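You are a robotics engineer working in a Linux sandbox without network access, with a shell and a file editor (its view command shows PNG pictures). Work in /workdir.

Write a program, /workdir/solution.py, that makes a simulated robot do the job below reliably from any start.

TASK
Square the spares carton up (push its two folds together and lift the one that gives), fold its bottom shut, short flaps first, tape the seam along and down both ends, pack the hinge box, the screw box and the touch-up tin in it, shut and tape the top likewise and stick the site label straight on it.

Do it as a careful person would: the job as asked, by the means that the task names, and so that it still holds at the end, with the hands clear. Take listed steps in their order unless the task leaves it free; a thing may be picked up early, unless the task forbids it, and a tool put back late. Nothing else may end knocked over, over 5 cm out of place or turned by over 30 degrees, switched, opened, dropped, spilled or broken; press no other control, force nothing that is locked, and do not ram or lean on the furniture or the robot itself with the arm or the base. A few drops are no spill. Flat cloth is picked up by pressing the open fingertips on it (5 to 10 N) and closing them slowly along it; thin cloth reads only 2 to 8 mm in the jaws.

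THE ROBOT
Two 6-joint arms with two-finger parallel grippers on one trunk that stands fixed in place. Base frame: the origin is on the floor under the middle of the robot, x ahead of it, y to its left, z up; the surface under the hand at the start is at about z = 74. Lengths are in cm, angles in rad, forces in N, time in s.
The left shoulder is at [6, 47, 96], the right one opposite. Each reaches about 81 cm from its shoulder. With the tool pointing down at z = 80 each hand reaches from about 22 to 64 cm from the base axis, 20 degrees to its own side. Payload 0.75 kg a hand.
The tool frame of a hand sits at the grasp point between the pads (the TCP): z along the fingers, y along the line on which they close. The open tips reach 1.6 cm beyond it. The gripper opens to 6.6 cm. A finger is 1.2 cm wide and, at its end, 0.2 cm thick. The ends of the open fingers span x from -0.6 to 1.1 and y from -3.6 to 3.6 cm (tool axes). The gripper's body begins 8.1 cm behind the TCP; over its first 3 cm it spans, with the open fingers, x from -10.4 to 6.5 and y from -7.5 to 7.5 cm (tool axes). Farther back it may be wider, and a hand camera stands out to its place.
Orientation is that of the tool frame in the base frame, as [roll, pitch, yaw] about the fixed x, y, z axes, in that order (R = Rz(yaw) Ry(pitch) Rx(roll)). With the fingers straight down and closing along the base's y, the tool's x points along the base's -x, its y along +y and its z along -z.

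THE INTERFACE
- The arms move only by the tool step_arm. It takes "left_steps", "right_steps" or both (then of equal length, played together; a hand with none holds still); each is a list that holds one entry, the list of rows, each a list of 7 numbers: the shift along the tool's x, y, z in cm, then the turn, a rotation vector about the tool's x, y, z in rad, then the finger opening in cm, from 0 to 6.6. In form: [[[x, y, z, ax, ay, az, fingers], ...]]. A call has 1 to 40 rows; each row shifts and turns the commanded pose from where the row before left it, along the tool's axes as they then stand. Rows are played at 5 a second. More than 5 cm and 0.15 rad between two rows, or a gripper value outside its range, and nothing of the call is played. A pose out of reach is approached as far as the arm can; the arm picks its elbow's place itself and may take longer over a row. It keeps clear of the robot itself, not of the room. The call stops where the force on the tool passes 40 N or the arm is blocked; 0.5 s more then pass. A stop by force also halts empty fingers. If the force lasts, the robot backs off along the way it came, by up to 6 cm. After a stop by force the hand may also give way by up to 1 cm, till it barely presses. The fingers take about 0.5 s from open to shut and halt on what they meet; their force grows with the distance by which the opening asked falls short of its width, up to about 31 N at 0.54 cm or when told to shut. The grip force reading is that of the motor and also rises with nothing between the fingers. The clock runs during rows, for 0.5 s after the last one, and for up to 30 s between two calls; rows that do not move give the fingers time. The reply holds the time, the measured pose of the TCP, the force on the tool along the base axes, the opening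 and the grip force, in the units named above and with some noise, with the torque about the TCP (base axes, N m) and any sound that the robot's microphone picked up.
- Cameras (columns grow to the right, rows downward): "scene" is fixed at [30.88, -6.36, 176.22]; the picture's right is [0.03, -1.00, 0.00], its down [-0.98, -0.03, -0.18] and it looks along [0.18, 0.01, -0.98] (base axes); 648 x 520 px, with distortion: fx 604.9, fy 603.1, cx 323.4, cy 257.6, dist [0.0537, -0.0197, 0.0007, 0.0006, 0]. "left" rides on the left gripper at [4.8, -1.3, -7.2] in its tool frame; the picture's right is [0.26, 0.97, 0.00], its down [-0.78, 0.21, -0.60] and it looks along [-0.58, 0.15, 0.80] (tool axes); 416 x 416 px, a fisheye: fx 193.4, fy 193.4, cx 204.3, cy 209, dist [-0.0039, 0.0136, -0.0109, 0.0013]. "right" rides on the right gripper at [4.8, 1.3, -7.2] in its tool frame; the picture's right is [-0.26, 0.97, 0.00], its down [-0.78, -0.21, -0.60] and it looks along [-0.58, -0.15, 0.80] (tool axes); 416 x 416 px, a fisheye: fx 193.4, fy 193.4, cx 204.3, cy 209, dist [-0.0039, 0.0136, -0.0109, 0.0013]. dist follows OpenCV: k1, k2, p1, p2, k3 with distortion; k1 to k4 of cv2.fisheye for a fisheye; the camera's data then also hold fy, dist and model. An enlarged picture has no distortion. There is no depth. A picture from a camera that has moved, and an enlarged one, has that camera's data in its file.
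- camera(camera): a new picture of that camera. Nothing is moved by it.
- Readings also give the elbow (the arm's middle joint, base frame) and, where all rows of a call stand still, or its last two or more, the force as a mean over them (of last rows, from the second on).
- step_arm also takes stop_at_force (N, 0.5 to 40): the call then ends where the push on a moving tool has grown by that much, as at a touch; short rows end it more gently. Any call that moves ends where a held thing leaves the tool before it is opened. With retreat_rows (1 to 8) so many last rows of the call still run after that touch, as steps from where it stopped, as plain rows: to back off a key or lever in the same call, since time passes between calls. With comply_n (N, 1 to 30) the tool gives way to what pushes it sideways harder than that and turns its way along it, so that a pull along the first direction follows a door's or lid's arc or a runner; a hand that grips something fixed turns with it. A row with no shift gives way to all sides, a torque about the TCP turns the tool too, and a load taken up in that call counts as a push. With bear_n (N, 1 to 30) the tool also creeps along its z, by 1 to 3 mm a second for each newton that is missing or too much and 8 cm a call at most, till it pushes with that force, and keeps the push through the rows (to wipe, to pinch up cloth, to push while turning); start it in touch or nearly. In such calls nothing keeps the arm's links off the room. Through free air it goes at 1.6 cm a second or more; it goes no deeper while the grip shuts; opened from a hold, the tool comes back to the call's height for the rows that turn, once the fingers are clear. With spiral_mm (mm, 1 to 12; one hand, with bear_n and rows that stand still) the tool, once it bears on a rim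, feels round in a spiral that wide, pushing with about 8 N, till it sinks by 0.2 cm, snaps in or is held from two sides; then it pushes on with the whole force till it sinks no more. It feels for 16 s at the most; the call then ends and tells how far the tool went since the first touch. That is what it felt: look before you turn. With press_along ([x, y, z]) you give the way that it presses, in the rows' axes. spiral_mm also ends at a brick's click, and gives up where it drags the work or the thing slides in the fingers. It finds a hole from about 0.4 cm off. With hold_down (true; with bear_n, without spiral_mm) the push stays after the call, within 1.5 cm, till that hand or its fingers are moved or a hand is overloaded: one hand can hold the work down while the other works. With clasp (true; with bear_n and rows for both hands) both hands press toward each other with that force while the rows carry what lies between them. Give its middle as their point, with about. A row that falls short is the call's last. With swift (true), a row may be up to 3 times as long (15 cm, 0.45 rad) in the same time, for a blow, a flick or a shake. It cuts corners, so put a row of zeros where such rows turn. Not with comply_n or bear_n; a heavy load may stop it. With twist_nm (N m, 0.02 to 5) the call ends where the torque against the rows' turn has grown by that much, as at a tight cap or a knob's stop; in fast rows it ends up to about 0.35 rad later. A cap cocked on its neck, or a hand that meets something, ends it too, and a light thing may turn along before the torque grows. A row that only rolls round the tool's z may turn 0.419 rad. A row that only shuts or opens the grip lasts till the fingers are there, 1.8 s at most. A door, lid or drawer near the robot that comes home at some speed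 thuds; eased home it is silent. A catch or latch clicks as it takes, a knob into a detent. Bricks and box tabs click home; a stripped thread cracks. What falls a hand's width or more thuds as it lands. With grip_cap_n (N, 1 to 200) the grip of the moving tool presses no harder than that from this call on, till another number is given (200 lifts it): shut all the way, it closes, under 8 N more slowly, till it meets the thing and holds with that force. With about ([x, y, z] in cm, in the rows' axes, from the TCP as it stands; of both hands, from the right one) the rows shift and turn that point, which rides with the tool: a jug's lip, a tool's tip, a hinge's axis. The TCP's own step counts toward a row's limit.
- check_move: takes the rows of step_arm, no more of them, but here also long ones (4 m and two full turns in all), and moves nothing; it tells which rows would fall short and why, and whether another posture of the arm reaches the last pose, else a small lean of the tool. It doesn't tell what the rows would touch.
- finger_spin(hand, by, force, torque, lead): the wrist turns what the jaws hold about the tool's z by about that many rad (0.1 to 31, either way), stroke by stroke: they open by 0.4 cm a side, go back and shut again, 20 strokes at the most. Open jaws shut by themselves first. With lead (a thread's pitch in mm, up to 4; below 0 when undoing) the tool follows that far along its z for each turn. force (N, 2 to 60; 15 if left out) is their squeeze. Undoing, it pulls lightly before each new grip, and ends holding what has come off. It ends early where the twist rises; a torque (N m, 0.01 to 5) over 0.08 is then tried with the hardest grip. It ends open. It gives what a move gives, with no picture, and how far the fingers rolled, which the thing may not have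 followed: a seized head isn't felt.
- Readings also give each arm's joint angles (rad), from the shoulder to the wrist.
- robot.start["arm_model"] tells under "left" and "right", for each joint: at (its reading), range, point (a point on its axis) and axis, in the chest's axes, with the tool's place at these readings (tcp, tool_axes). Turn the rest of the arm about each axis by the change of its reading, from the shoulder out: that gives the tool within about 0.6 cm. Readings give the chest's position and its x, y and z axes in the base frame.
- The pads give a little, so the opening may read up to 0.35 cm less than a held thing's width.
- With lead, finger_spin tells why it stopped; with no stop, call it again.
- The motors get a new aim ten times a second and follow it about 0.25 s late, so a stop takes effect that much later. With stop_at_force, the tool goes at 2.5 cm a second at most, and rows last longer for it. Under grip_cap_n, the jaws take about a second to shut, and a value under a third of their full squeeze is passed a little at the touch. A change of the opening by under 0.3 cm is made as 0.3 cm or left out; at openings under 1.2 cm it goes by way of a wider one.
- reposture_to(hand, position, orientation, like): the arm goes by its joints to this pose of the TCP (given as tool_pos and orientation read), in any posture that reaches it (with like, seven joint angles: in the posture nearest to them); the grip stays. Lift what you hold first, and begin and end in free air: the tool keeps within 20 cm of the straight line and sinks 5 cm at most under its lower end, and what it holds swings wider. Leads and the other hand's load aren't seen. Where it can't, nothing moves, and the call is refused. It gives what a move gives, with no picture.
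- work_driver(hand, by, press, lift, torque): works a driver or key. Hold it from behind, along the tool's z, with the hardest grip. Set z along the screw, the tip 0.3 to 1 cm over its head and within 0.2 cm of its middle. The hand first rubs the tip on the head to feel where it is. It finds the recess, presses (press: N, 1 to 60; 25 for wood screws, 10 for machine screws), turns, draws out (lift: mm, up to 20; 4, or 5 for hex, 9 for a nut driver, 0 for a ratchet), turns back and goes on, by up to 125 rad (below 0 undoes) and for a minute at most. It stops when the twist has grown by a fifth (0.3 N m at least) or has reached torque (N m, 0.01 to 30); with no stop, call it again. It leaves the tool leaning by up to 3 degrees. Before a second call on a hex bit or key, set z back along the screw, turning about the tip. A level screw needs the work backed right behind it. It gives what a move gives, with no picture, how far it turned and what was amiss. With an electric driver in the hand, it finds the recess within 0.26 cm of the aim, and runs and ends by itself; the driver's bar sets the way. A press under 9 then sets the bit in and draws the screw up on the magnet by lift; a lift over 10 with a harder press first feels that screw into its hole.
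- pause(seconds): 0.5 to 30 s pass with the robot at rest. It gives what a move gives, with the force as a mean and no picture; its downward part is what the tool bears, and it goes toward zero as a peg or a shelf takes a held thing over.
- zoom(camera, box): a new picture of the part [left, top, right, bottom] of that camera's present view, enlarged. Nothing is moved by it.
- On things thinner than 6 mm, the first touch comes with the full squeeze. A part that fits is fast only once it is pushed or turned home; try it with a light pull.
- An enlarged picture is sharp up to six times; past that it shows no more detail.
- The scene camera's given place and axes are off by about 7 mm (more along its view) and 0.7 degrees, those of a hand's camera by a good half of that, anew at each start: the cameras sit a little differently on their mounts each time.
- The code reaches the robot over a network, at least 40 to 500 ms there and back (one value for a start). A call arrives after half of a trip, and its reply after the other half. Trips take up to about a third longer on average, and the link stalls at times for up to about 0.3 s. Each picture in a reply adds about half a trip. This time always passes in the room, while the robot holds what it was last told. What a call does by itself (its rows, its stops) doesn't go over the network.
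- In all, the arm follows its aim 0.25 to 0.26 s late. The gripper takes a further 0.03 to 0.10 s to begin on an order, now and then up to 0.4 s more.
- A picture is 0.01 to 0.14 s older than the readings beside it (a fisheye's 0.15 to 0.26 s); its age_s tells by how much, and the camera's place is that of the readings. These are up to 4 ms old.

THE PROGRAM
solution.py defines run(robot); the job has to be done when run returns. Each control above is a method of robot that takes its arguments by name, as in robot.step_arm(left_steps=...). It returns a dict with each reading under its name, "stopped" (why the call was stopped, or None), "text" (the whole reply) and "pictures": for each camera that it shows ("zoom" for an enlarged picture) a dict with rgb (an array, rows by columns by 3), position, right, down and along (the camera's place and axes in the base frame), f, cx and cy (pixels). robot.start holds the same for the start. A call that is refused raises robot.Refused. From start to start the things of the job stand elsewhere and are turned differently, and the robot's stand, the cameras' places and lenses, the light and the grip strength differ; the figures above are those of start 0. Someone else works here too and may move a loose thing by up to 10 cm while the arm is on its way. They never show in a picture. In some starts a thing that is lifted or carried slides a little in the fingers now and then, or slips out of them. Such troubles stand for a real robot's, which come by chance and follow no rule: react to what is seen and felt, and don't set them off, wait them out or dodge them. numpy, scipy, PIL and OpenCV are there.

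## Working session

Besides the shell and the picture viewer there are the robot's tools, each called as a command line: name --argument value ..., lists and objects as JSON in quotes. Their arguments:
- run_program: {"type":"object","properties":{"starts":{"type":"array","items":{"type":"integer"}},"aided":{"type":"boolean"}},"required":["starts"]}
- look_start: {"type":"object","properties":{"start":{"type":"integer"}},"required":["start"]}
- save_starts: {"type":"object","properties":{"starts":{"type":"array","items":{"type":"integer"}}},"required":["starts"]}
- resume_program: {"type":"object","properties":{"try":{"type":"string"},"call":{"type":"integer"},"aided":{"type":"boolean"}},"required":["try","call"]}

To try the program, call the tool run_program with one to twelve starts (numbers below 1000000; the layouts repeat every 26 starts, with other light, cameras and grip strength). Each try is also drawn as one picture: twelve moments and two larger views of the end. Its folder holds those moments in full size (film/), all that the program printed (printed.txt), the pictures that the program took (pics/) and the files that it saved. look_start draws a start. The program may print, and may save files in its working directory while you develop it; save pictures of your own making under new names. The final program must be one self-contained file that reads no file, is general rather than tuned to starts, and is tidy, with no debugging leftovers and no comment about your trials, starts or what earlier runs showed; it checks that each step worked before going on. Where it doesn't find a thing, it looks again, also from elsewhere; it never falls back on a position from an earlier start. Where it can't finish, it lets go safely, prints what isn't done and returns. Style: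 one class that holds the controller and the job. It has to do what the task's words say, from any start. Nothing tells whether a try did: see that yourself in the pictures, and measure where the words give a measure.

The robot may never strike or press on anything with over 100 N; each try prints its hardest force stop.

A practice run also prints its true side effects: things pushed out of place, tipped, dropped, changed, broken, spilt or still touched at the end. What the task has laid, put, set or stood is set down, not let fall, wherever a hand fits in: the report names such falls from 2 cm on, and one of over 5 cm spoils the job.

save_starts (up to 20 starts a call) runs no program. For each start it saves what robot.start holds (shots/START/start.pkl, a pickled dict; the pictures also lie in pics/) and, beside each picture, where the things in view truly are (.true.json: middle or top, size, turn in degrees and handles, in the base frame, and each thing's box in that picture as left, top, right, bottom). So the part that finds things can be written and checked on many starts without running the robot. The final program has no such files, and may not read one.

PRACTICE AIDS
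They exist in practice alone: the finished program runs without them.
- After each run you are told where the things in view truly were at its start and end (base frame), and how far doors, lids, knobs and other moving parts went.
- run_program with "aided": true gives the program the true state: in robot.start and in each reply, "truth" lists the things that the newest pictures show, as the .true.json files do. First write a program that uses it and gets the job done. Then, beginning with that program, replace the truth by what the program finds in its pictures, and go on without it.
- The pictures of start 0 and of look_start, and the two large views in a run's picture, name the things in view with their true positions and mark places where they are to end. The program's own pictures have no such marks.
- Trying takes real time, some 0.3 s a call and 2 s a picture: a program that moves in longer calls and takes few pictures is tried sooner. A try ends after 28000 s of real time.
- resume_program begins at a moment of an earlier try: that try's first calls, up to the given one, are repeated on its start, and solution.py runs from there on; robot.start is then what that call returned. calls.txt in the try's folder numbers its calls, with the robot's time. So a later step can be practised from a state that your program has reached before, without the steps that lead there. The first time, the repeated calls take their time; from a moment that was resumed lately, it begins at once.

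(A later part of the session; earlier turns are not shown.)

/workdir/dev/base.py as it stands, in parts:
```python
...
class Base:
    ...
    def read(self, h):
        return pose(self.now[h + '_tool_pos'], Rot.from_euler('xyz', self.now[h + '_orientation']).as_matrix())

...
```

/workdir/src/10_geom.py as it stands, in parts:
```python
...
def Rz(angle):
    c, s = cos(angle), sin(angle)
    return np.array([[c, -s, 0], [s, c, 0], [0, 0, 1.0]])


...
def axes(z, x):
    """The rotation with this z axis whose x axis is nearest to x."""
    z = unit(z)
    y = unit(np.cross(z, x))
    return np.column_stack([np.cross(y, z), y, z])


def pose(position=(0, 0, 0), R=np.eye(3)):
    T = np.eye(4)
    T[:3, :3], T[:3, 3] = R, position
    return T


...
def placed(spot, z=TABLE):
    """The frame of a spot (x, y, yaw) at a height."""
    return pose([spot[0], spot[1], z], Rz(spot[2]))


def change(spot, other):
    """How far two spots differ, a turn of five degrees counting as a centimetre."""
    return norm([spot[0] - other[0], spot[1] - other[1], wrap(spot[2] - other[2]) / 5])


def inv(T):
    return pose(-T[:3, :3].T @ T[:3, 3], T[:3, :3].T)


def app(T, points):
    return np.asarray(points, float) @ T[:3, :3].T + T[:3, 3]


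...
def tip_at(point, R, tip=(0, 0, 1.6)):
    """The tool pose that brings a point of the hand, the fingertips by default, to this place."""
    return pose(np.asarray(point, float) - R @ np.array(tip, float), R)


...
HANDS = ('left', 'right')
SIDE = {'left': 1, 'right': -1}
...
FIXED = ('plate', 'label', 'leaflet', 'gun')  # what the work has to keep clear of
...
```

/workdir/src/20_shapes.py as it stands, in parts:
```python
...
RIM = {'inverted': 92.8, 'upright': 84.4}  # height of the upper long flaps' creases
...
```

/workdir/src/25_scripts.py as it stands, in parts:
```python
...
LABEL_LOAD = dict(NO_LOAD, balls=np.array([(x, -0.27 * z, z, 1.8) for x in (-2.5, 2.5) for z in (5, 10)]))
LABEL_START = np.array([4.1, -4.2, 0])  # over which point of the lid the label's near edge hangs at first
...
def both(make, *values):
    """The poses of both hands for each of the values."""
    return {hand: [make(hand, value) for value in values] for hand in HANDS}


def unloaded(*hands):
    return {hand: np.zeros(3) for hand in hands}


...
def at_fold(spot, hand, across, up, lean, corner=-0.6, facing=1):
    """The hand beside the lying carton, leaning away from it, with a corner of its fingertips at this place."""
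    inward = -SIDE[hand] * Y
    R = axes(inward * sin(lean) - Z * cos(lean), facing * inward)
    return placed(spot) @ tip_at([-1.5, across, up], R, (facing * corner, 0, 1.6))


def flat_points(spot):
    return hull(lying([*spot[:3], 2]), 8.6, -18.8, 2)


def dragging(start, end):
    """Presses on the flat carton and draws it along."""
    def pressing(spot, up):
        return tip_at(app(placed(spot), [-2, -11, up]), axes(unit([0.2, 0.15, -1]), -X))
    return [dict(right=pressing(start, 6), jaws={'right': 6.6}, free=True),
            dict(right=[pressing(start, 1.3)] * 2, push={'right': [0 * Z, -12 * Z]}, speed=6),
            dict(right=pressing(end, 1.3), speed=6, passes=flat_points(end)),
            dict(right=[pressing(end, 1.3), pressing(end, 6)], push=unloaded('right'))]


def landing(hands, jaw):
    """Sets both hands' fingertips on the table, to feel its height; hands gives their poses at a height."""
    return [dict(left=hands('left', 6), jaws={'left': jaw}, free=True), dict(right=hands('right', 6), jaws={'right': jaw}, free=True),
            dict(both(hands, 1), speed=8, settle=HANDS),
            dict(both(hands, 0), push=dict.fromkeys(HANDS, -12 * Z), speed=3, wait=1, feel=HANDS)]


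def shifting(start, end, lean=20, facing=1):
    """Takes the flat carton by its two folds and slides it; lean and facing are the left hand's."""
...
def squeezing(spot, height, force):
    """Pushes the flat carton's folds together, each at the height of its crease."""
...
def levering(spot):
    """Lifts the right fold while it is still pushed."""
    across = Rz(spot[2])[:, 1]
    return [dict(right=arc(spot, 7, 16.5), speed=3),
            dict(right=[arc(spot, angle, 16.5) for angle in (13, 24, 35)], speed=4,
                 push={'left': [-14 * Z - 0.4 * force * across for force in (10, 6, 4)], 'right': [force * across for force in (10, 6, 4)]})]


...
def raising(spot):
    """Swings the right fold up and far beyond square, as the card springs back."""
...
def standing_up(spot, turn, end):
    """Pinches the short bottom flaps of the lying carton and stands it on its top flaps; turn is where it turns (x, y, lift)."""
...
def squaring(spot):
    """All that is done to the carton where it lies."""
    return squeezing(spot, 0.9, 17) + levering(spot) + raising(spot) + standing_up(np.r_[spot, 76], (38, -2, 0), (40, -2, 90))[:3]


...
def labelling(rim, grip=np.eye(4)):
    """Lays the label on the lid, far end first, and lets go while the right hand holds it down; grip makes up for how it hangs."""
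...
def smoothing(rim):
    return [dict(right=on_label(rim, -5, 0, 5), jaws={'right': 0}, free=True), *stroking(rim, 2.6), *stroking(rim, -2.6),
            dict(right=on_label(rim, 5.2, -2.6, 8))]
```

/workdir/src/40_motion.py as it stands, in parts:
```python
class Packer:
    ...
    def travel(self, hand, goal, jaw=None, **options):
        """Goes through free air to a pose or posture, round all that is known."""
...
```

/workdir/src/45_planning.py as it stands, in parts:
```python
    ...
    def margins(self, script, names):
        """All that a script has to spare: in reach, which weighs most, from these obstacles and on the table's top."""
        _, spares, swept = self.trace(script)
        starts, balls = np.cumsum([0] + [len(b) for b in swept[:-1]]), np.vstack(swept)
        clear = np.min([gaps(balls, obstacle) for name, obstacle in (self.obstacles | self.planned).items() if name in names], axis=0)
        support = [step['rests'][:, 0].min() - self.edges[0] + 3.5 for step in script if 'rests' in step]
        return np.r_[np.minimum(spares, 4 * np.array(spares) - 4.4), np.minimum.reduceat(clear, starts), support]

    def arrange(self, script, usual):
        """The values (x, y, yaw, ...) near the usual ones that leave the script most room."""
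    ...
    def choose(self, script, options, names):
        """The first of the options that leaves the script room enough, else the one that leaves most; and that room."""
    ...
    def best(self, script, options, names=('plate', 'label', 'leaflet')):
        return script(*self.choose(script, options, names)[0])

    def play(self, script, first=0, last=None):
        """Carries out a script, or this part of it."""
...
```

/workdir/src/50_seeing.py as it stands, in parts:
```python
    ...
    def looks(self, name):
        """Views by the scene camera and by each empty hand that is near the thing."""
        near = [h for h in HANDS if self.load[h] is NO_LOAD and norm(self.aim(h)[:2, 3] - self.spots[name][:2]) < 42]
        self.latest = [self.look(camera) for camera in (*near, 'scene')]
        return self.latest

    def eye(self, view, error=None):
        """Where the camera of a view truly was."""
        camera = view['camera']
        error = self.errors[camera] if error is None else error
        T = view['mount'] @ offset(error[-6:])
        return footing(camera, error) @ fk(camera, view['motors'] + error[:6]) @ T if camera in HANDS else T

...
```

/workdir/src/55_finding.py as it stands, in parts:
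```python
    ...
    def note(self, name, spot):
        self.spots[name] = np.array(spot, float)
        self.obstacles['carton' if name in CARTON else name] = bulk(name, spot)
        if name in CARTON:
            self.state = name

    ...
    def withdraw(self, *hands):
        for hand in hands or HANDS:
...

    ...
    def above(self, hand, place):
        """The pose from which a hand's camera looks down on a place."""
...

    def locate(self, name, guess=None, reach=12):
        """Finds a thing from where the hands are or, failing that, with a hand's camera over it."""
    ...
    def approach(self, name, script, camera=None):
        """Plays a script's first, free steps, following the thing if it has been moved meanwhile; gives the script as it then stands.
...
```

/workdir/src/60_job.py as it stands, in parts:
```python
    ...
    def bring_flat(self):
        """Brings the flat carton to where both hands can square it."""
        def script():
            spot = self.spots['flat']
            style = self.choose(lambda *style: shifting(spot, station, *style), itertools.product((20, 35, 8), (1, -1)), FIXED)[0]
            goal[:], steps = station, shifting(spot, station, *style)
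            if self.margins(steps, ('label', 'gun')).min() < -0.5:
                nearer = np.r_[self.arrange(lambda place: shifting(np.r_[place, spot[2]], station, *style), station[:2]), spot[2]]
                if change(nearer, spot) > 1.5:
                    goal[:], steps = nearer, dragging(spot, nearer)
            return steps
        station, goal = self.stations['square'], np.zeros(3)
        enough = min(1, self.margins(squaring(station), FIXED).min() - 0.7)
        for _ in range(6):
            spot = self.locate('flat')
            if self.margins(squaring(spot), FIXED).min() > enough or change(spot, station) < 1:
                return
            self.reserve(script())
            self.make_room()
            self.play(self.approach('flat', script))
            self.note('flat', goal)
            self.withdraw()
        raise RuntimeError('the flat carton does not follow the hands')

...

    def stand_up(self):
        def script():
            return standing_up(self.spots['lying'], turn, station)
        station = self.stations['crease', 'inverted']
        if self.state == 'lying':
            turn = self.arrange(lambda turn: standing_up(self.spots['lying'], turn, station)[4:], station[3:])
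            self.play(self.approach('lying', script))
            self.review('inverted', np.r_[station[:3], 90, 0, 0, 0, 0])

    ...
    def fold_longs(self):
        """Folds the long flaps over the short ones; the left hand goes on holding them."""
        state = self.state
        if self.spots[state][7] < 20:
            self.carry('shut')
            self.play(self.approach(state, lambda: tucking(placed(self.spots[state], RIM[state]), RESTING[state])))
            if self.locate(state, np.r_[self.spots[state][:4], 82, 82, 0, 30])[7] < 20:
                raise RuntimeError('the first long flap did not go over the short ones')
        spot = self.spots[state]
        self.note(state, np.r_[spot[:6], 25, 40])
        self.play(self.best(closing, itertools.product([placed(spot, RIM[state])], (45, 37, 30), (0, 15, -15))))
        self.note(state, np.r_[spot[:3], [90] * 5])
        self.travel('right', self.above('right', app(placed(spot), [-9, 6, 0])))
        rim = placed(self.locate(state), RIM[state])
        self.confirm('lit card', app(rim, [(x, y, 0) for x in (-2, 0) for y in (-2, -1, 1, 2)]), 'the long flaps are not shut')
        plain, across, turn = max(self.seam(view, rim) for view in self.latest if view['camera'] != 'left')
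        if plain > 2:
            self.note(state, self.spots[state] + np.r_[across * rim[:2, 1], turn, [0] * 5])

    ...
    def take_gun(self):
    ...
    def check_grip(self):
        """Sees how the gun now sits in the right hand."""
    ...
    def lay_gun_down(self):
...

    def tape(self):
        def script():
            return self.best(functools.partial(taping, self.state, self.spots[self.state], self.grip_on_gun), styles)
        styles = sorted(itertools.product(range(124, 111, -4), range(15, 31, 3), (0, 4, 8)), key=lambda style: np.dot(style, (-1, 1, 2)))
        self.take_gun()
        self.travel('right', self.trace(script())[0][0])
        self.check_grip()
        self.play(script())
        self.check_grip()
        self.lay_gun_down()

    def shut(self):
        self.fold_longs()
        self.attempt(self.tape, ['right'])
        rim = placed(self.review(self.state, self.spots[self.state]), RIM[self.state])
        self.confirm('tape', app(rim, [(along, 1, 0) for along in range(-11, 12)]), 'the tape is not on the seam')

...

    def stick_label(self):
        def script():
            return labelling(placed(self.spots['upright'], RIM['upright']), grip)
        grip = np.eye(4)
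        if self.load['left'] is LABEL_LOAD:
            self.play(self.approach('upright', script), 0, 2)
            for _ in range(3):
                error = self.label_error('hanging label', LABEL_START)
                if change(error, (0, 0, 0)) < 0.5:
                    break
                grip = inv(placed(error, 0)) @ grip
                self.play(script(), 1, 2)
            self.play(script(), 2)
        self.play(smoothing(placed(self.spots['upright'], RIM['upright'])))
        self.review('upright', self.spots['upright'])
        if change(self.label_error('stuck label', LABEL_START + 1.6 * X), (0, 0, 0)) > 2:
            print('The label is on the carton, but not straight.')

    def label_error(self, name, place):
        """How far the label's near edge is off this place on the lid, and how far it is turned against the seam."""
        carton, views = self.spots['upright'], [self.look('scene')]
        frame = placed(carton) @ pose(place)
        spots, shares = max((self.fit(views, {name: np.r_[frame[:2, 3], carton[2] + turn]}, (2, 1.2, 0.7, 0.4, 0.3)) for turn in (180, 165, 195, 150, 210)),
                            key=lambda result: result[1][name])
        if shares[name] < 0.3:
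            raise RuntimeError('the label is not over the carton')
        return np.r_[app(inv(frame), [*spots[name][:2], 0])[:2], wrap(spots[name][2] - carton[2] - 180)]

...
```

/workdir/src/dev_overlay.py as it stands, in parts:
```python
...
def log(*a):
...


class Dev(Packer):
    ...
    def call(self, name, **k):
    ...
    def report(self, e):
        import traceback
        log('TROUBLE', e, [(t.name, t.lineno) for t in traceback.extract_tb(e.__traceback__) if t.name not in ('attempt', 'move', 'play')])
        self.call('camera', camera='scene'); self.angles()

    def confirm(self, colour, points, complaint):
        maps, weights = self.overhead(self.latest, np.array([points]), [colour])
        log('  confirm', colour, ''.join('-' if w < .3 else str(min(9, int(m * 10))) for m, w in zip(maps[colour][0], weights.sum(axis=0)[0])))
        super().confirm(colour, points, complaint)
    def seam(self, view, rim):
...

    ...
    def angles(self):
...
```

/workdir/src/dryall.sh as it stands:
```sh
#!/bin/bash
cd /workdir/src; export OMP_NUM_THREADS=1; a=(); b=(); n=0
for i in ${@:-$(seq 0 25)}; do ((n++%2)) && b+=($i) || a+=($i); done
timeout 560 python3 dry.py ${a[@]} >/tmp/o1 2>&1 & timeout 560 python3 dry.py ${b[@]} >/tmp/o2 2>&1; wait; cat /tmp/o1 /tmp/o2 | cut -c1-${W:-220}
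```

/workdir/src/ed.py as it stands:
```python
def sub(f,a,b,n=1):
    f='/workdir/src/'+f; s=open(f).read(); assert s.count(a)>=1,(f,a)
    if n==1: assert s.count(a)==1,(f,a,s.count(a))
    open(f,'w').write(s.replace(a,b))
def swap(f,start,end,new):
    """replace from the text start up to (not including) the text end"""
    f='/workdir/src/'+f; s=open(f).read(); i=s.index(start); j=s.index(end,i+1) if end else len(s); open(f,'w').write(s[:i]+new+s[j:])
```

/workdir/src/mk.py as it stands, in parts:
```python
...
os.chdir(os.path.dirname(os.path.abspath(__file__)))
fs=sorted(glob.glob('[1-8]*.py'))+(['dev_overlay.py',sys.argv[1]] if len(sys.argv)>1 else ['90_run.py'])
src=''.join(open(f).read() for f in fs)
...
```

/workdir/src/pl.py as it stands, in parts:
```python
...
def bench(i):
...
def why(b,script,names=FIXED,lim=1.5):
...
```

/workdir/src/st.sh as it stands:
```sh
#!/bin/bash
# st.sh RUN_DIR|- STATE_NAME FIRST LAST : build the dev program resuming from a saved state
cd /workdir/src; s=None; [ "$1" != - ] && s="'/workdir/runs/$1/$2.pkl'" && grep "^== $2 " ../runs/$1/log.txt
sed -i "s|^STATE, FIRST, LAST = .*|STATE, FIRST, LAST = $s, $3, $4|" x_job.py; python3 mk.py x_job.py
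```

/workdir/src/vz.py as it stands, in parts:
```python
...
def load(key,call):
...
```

```bash
cd /workdir/src; cat > /tmp/e.py <<'E'
from ed import *
sub('25_scripts.py','''    """All that is done to the carton where it lies."""
    return squeezing(spot, 0.9, 17) + levering(spot) + raising(spot) + standing_up(np.r_[spot, 76], (38, -2, 0), (40, -2, 90))[:3]''',
'''    """All that is done to the carton where it lies, and a centimetre's play for the left hand, which works at full stretch."""
    return [dict(left=at_fold(spot, 'left', 12.6, -0.5, 20), free=True), *squeezing(spot, 0.9, 17), *levering(spot), *raising(spot),
            *standing_up(np.r_[spot, 76], (38, -2, 0), (40, -2, 90))[:3]]''')
E
PYTHONPATH=. python3 /tmp/e.py; cat > /tmp/t1.py <<'E'
exec(open('/workdir/src/pl.py').read())
for i in range(26):
    b=bench(i); s=b.spots['flat']
    v=b.arrange(squaring,(44.5, np.clip(b.spots['flat'][1], -14, -6), 0))
    st,m=b.choose(lambda *style: shifting(s, v, *style), itertools.product((20, 35, 8, 50), (1, -1)), FIXED)
    print(i,np.round(s),v.round(1),round(b.margins(squaring(v),FIXED).min(),1),st,round(m,1))
    if m<-.5:
        print('    ',why(b,shifting(s,v,*st),lim=.5))
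        for style in itertools.product((20, 35, 50), (1, -1)):
            p=np.r_[b.arrange(lambda place: dragging(s,np.r_[place, s[2]])+shifting(np.r_[place, s[2]], v, *style), v[:2]), s[2]]
            print('       ',style,p.round(1),round(b.margins(shifting(p,v,*style),FIXED).min(),1))
E
OMP_NUM_THREADS=1 python3 /tmp/t1.py
```

```text
0 [ 50. -12.   0.] [ 45.7 -12.9  -5.3] 1.0 (20, 1) 1.5
1 [45. -2.  0.] [43.1  0.6 -2.2] -0.0 (20, 1) 1.3
2 [ 36. -10.   8.] [42.9 -4.3 -2.7] -0.1 (20, 1) 1.0
3 [ 42.  -7. -12.] [44.5 -9.4 -7.2] 0.7 (20, 1) 2.0
4 [ 44. -11.  15.] [ 43.8 -10.6  -0.3] 0.4 (20, 1) 0.3
5 [ 37. -19.   2.] [ 43.5 -15.5  -0.3] 0.9 (20, 1) 1.6
6 [ 39. -19.  27.] [ 44.8 -15.3  -8.2] 0.8 (20, -1) 2.3
7 [ 48. -14.  -9.] [43.1 -9.9 -2.1] -0.0 (35, -1) -0.9
     l2label#17=-0.9 l3label#17=-0.9 l4label#17=-0.9 l5label#17=-0.9 l7label#17=-0.4
        (20, 1) [40.7 -9.7 -9. ] 1.5
        (20, -1) [43.1 -9.9 -9. ] 2.1
        (35, 1) [ 38.7 -12.8  -9. ] 1.0
        (35, -1) [ 38.2 -11.8  -9. ] 1.0
        (50, 1) [35.  -9.9 -9. ] -0.1
        (50, -1) [35.1 -9.9 -9. ] -0.1
8 [45. -9. 19.] [42.4 -6.5 -2.2] -1.2 (20, 1) -0.4
9 [ 43.  -4. -16.] [46.4 -4.9 19. ] -1.2 (20, 1) -1.2
     l3label#15=-0.1 l5label#15=0.1 l7label#15=0.1 c7leaflet=-1.2 c7gun=0.3
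        (20, 1) [ 37.3  -3.4 -16. ] -1.2
        (20, -1) [ 38.2  -3.  -16. ] -1.2
        (35, 1) [ 37.4 -11.3 -16. ] -1.2
        (35, -1) [ 37.8  -3.5 -16. ] -1.2
        (50, 1) [ 36.9 -12.4 -16. ] -1.8
        (50, -1) [ 36.4  -7.4 -16. ] -1.2
10 [ 45. -12.   0.] [43.  -8.8 -3.8] -0.2 (20, -1) 1.8
11 [ 44. -16. -12.] [ 43.7 -15.2   4.8] 0.5 (35, 1) 2.1
12 [ 55. -20.  -1.] [ 45.7 -13.7  16. ] 1.4 (35, 1) -25.9
     l0reach=-1.7 l0j2=-3.0 l2reach=-1.7 l2j2=-5.0 l2label#9=-0.7 l3reach=-1.8 l3j2=-5.4 l3label#9=-0.6 l4reach=-1.7 l4j2=-5.0 l4label#9=-0.7 l5reach=-2.5 l5j2=-5.3 l5label#9=-0.5 l7reach=-2.5 l7j2=-5.3 l7label#9=0.1
        (20, 1) [ 42.7 -14.2  -1. ] 1.9
        (20, -1) [ 42.7 -14.2  -1. ] 1.9
        (35, 1) [ 42.7 -14.2  -1. ] 1.9
        (35, -1) [ 42.7 -14.2  -1. ] 1.9
        (50, 1) [ 42.7 -14.2  -1. ] 1.9
        (50, -1) [ 42.7 -14.2  -1. ] 1.9
13 [ 46. -10.  14.] [ 45.6 -11.3  -7.4] 1.7 (20, 1) -1.2
     r3gun#9=-0.0 r5gun#9=0.2 c7gun=-1.2
        (20, 1) [39.6 -2.1 14. ] 1.6
        (20, -1) [39.6 -2.1 14. ] 1.6
        (35, 1) [39.6 -2.1 14. ] 1.6
        (35, -1) [39.6 -2.1 14. ] 1.6
        (50, 1) [39.6 -2.1 14. ] 1.0
        (50, -1) [39.6 -2.1 14. ] 1.0
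14 [44. -7. -1.] [43.1 -9.7 -1.9] -0.0 (20, 1) 1.1
15 [47. -8.  5.] [ 46.   -7.2 -14.7] 0.6 (20, 1) 0.2
16 [ 33. -15.  37.] [ 43.1 -12.3   3.2] -0.5 (8, -1) -7.9
     l0plate#8=-0.2 l2plate#17=-1.7 l3plate#17=-2.5 l4plate#17=-1.7 l5plate#17=-2.3 l7plate#17=-1.7
        (20, 1) [ 37.3 -24.7  37. ] -45.7
        (20, -1) [ 39.3 -13.9  37. ] 1.8
        (35, 1) [39.4 14.  37. ] -20.2
        (35, -1) [ 40.3 -14.9  37. ] 0.8
        (50, 1) [40.4  7.8 37. ] -3.2
        (50, -1) [41.3 -8.  37. ] 0.2
17 [ 44. -12.  -4.] [ 45.5 -13.9  -9.9] 1.2 (20, 1) 2.5
18 [ 41. -12.  36.] [45.5 -8.3 -6.6] 1.7 (20, -1) 3.0
19 [ 37. -19. -16.] [ 42.9 -13.8   5. ] -1.8 (20, -1) 0.6
20 [50. -6.  0.] [ 45.9  -8.7 -11.6] 1.4 (20, 1) 1.7
21 [ 45. -16.   0.] [ 43.1 -14.5  -1.9] -0.0 (20, 1) 1.4
22 [41. -4.  4.] [46.5  0.2 24.4] -0.0 (20, 1) 0.2
23 [ 52. -27. -36.] [ 42.3 -20.    0.3] -1.6 (50, 1) -81.3
     l0reach=-18.8 l0j2=-4.3 l0label#15=-0.4 l2reach=-19.1 l2j2=-5.9 l2label#9=-3.2 l3reach=-19.2 l3j2=-6.2 l3label#9=-3.2 l4reach=-19.1 l4j2=-5.9 l4label#9=-3.2 l5reach=-19.2 l5j2=-6.1 l5label#9=-3.1 l7reach=-19.2 l7j2=-6.5 l7label#9=-2.7 l7label#16=-2.0 l7label#15=-2.4
        (20, 1) [ 44.3  -0.6 -36. ] -3.6
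        (20, -1) [ 44.7   0.8 -36. ] -3.8
        (35, 1) [ 44.6  -9.5 -36. ] -25.8
        (35, -1) [ 44.1 -10.4 -36. ] -25.8
        (50, 1) [ 44.7 -10.6 -36. ] -31.5
        (50, -1) [ 45.1 -10.1 -36. ] -31.4
24 [46. -7. 11.] [44.5 -8.7 -0.5] 1.4 (20, 1) 3.3
25 [ 52. -18.   6.] [ 45.2 -13.9  -0.1] 1.9 (35, 1) 1.7
```

```bash
cd /workdir/src; cat > /tmp/e.py <<'E'
from ed import *
swap('25_scripts.py','def dragging(','def landing(','''def dragging(start, via, end):
    """The right hand presses on the flat carton and draws it to where the left hand can help to turn it."""
    def pressing(hand, spot, up=0):
        place = {'left': (-9, 8, 0.9), 'right': (-2, -17, 1.3)}[hand] + up * Z
        return tip_at(app(placed(spot), place), axes([0.17, -0.18 * SIDE[hand], -1], -Rz(spot[2])[:, 0]))

    def press(hand, spot):
        return [{hand: pressing(hand, spot, 5), 'jaws': {hand: 3}, 'free': True},
                {hand: [pressing(hand, spot)] * 2, 'push': {hand: [0 * Z, -12 * Z]}, 'speed': 6}]
    way = np.linspace([*via, start[2]], end, 4)
    return [*press('right', start), dict(right=pressing('right', way[0]), speed=6, passes=flat_points((start + way[0]) / 2)),
            *press('left', way[0]), dict(both(pressing, *way), speed=6, passes=np.vstack([flat_points(spot) for spot in way])),
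            dict(both(lambda hand, up: pressing(hand, end, up), 0, 5), push=unloaded(*HANDS))]


''')
swap('60_job.py','''        def script():
            spot = self.spots['flat']''','''        enough =''','''        def script():
            spot = self.spots['flat']
            steps = self.best(functools.partial(shifting, spot, station), itertools.product((20, 35, 8), (1, -1)), FIXED)
            if self.margins(steps, ('label', 'gun')).min() > -0.5 or change(spot, station) < 3:
                return steps
            return dragging(spot, self.arrange(lambda via: dragging(spot, via, station), station[:2]), station)
        station = self.stations['square']
''')
sub('60_job.py',"self.note('flat', goal)","self.note('flat', station)")
swap('60_job.py','    def tape(self):','    def shut(self):','''    def tape(self):
        styles = sorted(itertools.product(range(124, 103, -4), range(15, 31, 3), (0, 4, 8)), key=lambda style: np.dot(style, (-1, 1, 2)))
        self.take_gun()
        for last in (1, None):
            self.check_grip()
            self.play(self.best(functools.partial(taping, self.state, self.spots[self.state], self.grip_on_gun), styles), 0, last)
        self.check_grip()
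        self.lay_gun_down()

''')
E
PYTHONPATH=. python3 /tmp/e.py; ./st.sh - - 0 99; ./dryall.sh 7 9 12 13 16 23 19 25; grep -h "slip \[" ../runs/090*/log.txt | cut -c1-120 | head -30
```

```text
7 805 s cpu 16 
    tight square_up:1737 c4label=0.0
12 140 s cpu 13 
    tight stand_up:1753 r4j4=-1.1 
    TROUBLE the work is out of reach [('stand_up', 1753), ('approach', 1531)] 
    FAILED stand_up
16 816 s cpu 17 
    tight square_up:1726 r3gun#15=0.0 
    tight square_up:1737 c4label=-0.5
19 837 s cpu 16 
    tight square_up:1726 r2gun#4=-0.1 r3gun#4=-0.3 
    tight square_up:1737 l0label#10=-0.3 c4label=-1.8 
    tight stand_up:1753 l2plate#18=-0.3
9 797 s cpu 18 
    tight bring_flat:1714 l3label#15=-0.1 c7leaflet=-1.2 
    tight square_up:1726 c6leaflet=-1.2 
    tight square_up:1737 c4label=0.0
13 782 s cpu 13
23 83 s cpu 12 
    tight bring_flat:1714 l5j2=-0.8 l6j2=-0.8 l6reach=0.6 
    TROUBLE the work is out of reach [('square_up', 1723), ('bring_flat', 1714), ('approach', 1531)] 
    FAILED square_up
25 820 s cpu 13
  slip [0.64 0.62 0.62 0.58 0.59 0.32] roller [ 0.27  0.   -0.77] swing 2.3
  slip [0.45 0.48 0.47 0.45 0.38 0.27] roller [ 0.27  0.   -1.52] swing 3.8
  slip [0.57 0.56 0.56 0.55 0.59 0.53] roller [ 0.23  0.   -2.73] swing 9.0
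  slip [0.57 0.54 0.54 0.53 0.53 0.55] roller [ 0.4   0.   -2.08] swing 7.5
  slip [0.32 0.47 0.49 0.48 0.48 0.51] roller [ 0.23  0.   -2.78] swing 9.1
  slip [0.56 0.54 0.54 0.65 0.64 0.64] roller [ 0.07  0.   -3.26] swing 9.9
  slip [0.6  0.59 0.61 0.62 0.61 0.63] roller [ 0.11  0.   -3.18] swing 9.8
  slip [0.65 0.66 0.64 0.64 0.64 0.62] roller [ 0.25  0.   -2.64] swing 8.9
  slip [0.57 0.59 0.62 0.66 0.59 0.61] roller [ 0.34  0.   -2.63] swing 8.8
  slip [0.62 0.61 0.61 0.62 0.63 0.65] roller [ 0.24  0.   -3.  ] swing 9.9
  slip [0.58 0.55 0.64 0.64 0.62 0.6 ] roller [ 0.25  0.   -3.05] swing 10.0
  slip [0.61 0.57 0.59 0.56 0.57 0.58] roller [ 0.33  0.   -2.3 ] swing 7.9
  slip [0.56 0.57 0.54 0.52 0.52 0.5 ] roller [ 0.45  0.   -1.89] swing 6.4
  slip [0.62 0.63 0.64 0.62 0.62 0.6 ] roller [ 0.22  0.   -2.71] swing 8.5
  slip [0.52 0.58 0.57 0.58 0.61 0.58] roller [ 0.22  0.   -2.83] swing 8.8
  slip [0.6  0.63 0.64 0.62 0.65 0.64] roller [ 0.08  0.   -3.17] swing 9.7
  slip [0.61 0.68 0.66 0.66 0.68 0.68] roller [ 0.12  0.   -3.08] swing 9.5
  slip [0.5  0.59 0.6  0.59 0.59 0.57] roller [ 0.24  0.   -2.21] swing 7.9
  slip [0.52 0.51 0.57 0.52 0.58 0.58] roller [ 0.34  0.   -2.24] swing 8.0
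  slip [0.64 0.62 0.6  0.61 0.63 0.64] roller [ 0.36  0.   -3.55] swing 11.1
  slip [0.26 0.47 0.58 0.58 0.59 0.59] roller [ 0.41  0.   -3.53] swing 11.2
  slip [0.54 0.58 0.55 0.55 0.55 0.55] roller [ 0.19  0.   -2.86] swing 9.1
  slip [0.29 0.53 0.52 0.54 0.54 0.56] roller [ 0.09  0.   -3.48] swing 10.5
  slip [0.54 0.54 0.54 0.55 0.57 0.56] roller [ 0.21  0.   -2.83] swing 9.1
  slip [0.56 0.55 0.57 0.63 0.57 0.53] roller [ 0.2   0.   -2.83] swing 9.1
  slip [0.55 0.58 0.59 0.6  0.58 0.57] roller [ 0.01  0.   -3.47] swing 10.5
  slip [0.55 0.55 0.53 0.53 0.54 0.59] roller [ 0.04  0.   -3.57] swing 10.8
  slip [0.61 0.57 0.55 0.58 0.59 0.57] roller [ 0.28  0.   -2.75] swing 9.1
  slip [0.51 0.62 0.62 0.61 0.61 0.62] roller [ 0.17  0.   -3.24] swing 10.2
  slip [0.55 0.57 0.56 0.56 0.58 0.56] roller [ 0.14  0.   -3.36] swing 10.6
```

```bash
cd /workdir/src; cat > /tmp/e.py <<'E'
from ed import *
sub('25_scripts.py',"{'left': (-9, 8, 0.9), 'right': (-2, -17, 1.3)}","{'left': (-11, 9.5, 0.9), 'right': (-2, -17, 1.3)}")
sub('25_scripts.py',"axes([0.17, -0.18 * SIDE[hand], -1], -Rz(spot[2])[:, 0]))","axes([0.18, -0.22 * SIDE[hand], -1], -Rz(spot[2])[:, 0]))")
sub('25_scripts.py',"'jaws': {hand: 3}, 'free': True}","'jaws': {hand: 0}, 'free': True}")
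sub('25_scripts.py',"(40, -2, 90))[:3]]","(40, -2, 90))[:5]]")
E
PYTHONPATH=. python3 /tmp/e.py; ./st.sh - - 0 99; ./dryall.sh 
```

```text
0 824 s cpu 12
2 808 s cpu 16 
    tight stand_up:1753 r2plate#18=0.0
4 800 s cpu 11
6 836 s cpu 15
8 810 s cpu 17 
    tight bring_flat:1714 l9label#9=-0.4 c7leaflet=-0.4 
    tight square_up:1737 l0label#10=-0.4 c4label=-1.2 
    tight stand_up:1753 r2plate#18=-0.4
10 810 s cpu 16 
    tight square_up:1737 c4label=-0.1 
    tight stand_up:1753 r2plate#18=-0.1
12 813 s cpu 12 
    tight square_up:1737 c4label=0.0
14 803 s cpu 14 
    tight square_up:1737 c4label=0.0
16 817 s cpu 19 
    tight bring_flat:1714 c5label=-0.2 c5leaflet=-0.2 
    tight square_up:1726 r3gun#15=0.0 
    tight square_up:1737 c4label=-0.4
18 815 s cpu 12
20 813 s cpu 12
22 821 s cpu 15 
    tight square_up:1737 c4label=0.0
24 791 s cpu 11
1 794 s cpu 13 
    tight square_up:1737 c4label=0.0
3 787 s cpu 11
5 855 s cpu 21 
    tight turn_over:1801 l0label#10=-0.2 l2label#10=-0.2
7 807 s cpu 15 
    tight square_up:1737 c4label=0.0
9 797 s cpu 17 
    tight bring_flat:1714 l3label#15=-0.1 c7leaflet=-1.2 
    tight square_up:1726 c6leaflet=-1.2 
    tight square_up:1737 c4label=0.0
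11 851 s cpu 18 
    tight tape:1845 r26plate#24=-0.1
13 780 s cpu 12
15 804 s cpu 13
17 802 s cpu 12
19 838 s cpu 17 
    tight square_up:1726 r2gun#4=-0.1 r3gun#4=-0.3 
    tight square_up:1737 l0label#10=-0.3 c4label=-1.8 
    tight stand_up:1753 l2plate#18=-0.2
21 815 s cpu 16 
    tight square_up:1737 c4label=0.0
23 830 s cpu 15 
    tight square_up:1737 c4label=-1.7 
    tight stand_up:1753 r2plate#18=-0.2 
    tight turn_over:1799 c2label=-0.2
25 820 s cpu 11
```

```bash
cd /workdir/src; cat > /tmp/e.py <<'E'
from ed import *
sub('60_job.py','''        self.travel('right', self.above('right', app(placed(spot), [-9, 6, 0])))
        rim = placed(self.locate(state), RIM[state])
''','''        rim = placed(self.inspect(), RIM[state])
''')
sub('60_job.py','''    def stand_up(self):''','''    def inspect(self):
        """Finds the shut carton with the right hand's camera over its lid."""
        self.travel('right', self.above('right', app(placed(self.spots[self.state]), [-9, 6, 0])))
        return self.locate(self.state)

    def stand_up(self):''')
swap('60_job.py','    def stick_label(self):','        frame = placed(carton) @ pose(place)','''    def stick_label(self):
        def script():
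            return labelling(placed(self.spots['upright'], RIM['upright']), grip)
        grip = np.eye(4)
        if self.load['left'] is LABEL_LOAD:
            self.inspect()
            self.play(self.approach('upright', script), 0, 2)
            for _ in range(3):
                error = self.label_error('hanging label', LABEL_START, self.looks('upright'))
                if change(error, (0, 0, 0)) < 0.5:
                    break
                grip = inv(placed(error, 0)) @ grip
                self.play(script(), 1, 2)
            self.play(script(), 2)
        self.play(smoothing(placed(self.spots['upright'], RIM['upright'])))
        self.withdraw('left')
        self.inspect()
        if change(self.label_error('stuck label', LABEL_START + 1.6 * X, self.latest), (0, 0, 0)) > 2:
            print('The label is on the carton, but not straight.')
        self.withdraw()

    def label_error(self, name, place, views):
        """How far the label's near edge is off this place on the lid, and how far it is turned against the seam."""
        carton = self.spots['upright']
''')
sub('dev_overlay.py','''    def label_error(self, name, place):
        self.share = []
        try: e = super().label_error(name, place)''','''    def label_error(self, name, place, views):
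        self.share = []
        try: e = super().label_error(name, place, views)''')
sub('dev_overlay.py','''        self.call('camera', camera='scene'); self.angles()

    def confirm''','''        self.call('camera', camera='scene'); self.angles()
        self.mishaps = self.__dict__.get('mishaps', []) + [(self.number, str(e)[:30])]
        if self.mishaps.count(self.mishaps[-1]) > 2: log('FAILED repeatedly'); raise KeyboardInterrupt

    def confirm''')
E
PYTHONPATH=. python3 /tmp/e.py; ./st.sh - - 0 99; ./dryall.sh 0 1
```

```text
0 827 s cpu 11
1 797 s cpu 13 
    tight square_up:1737 c4label=0.0
```

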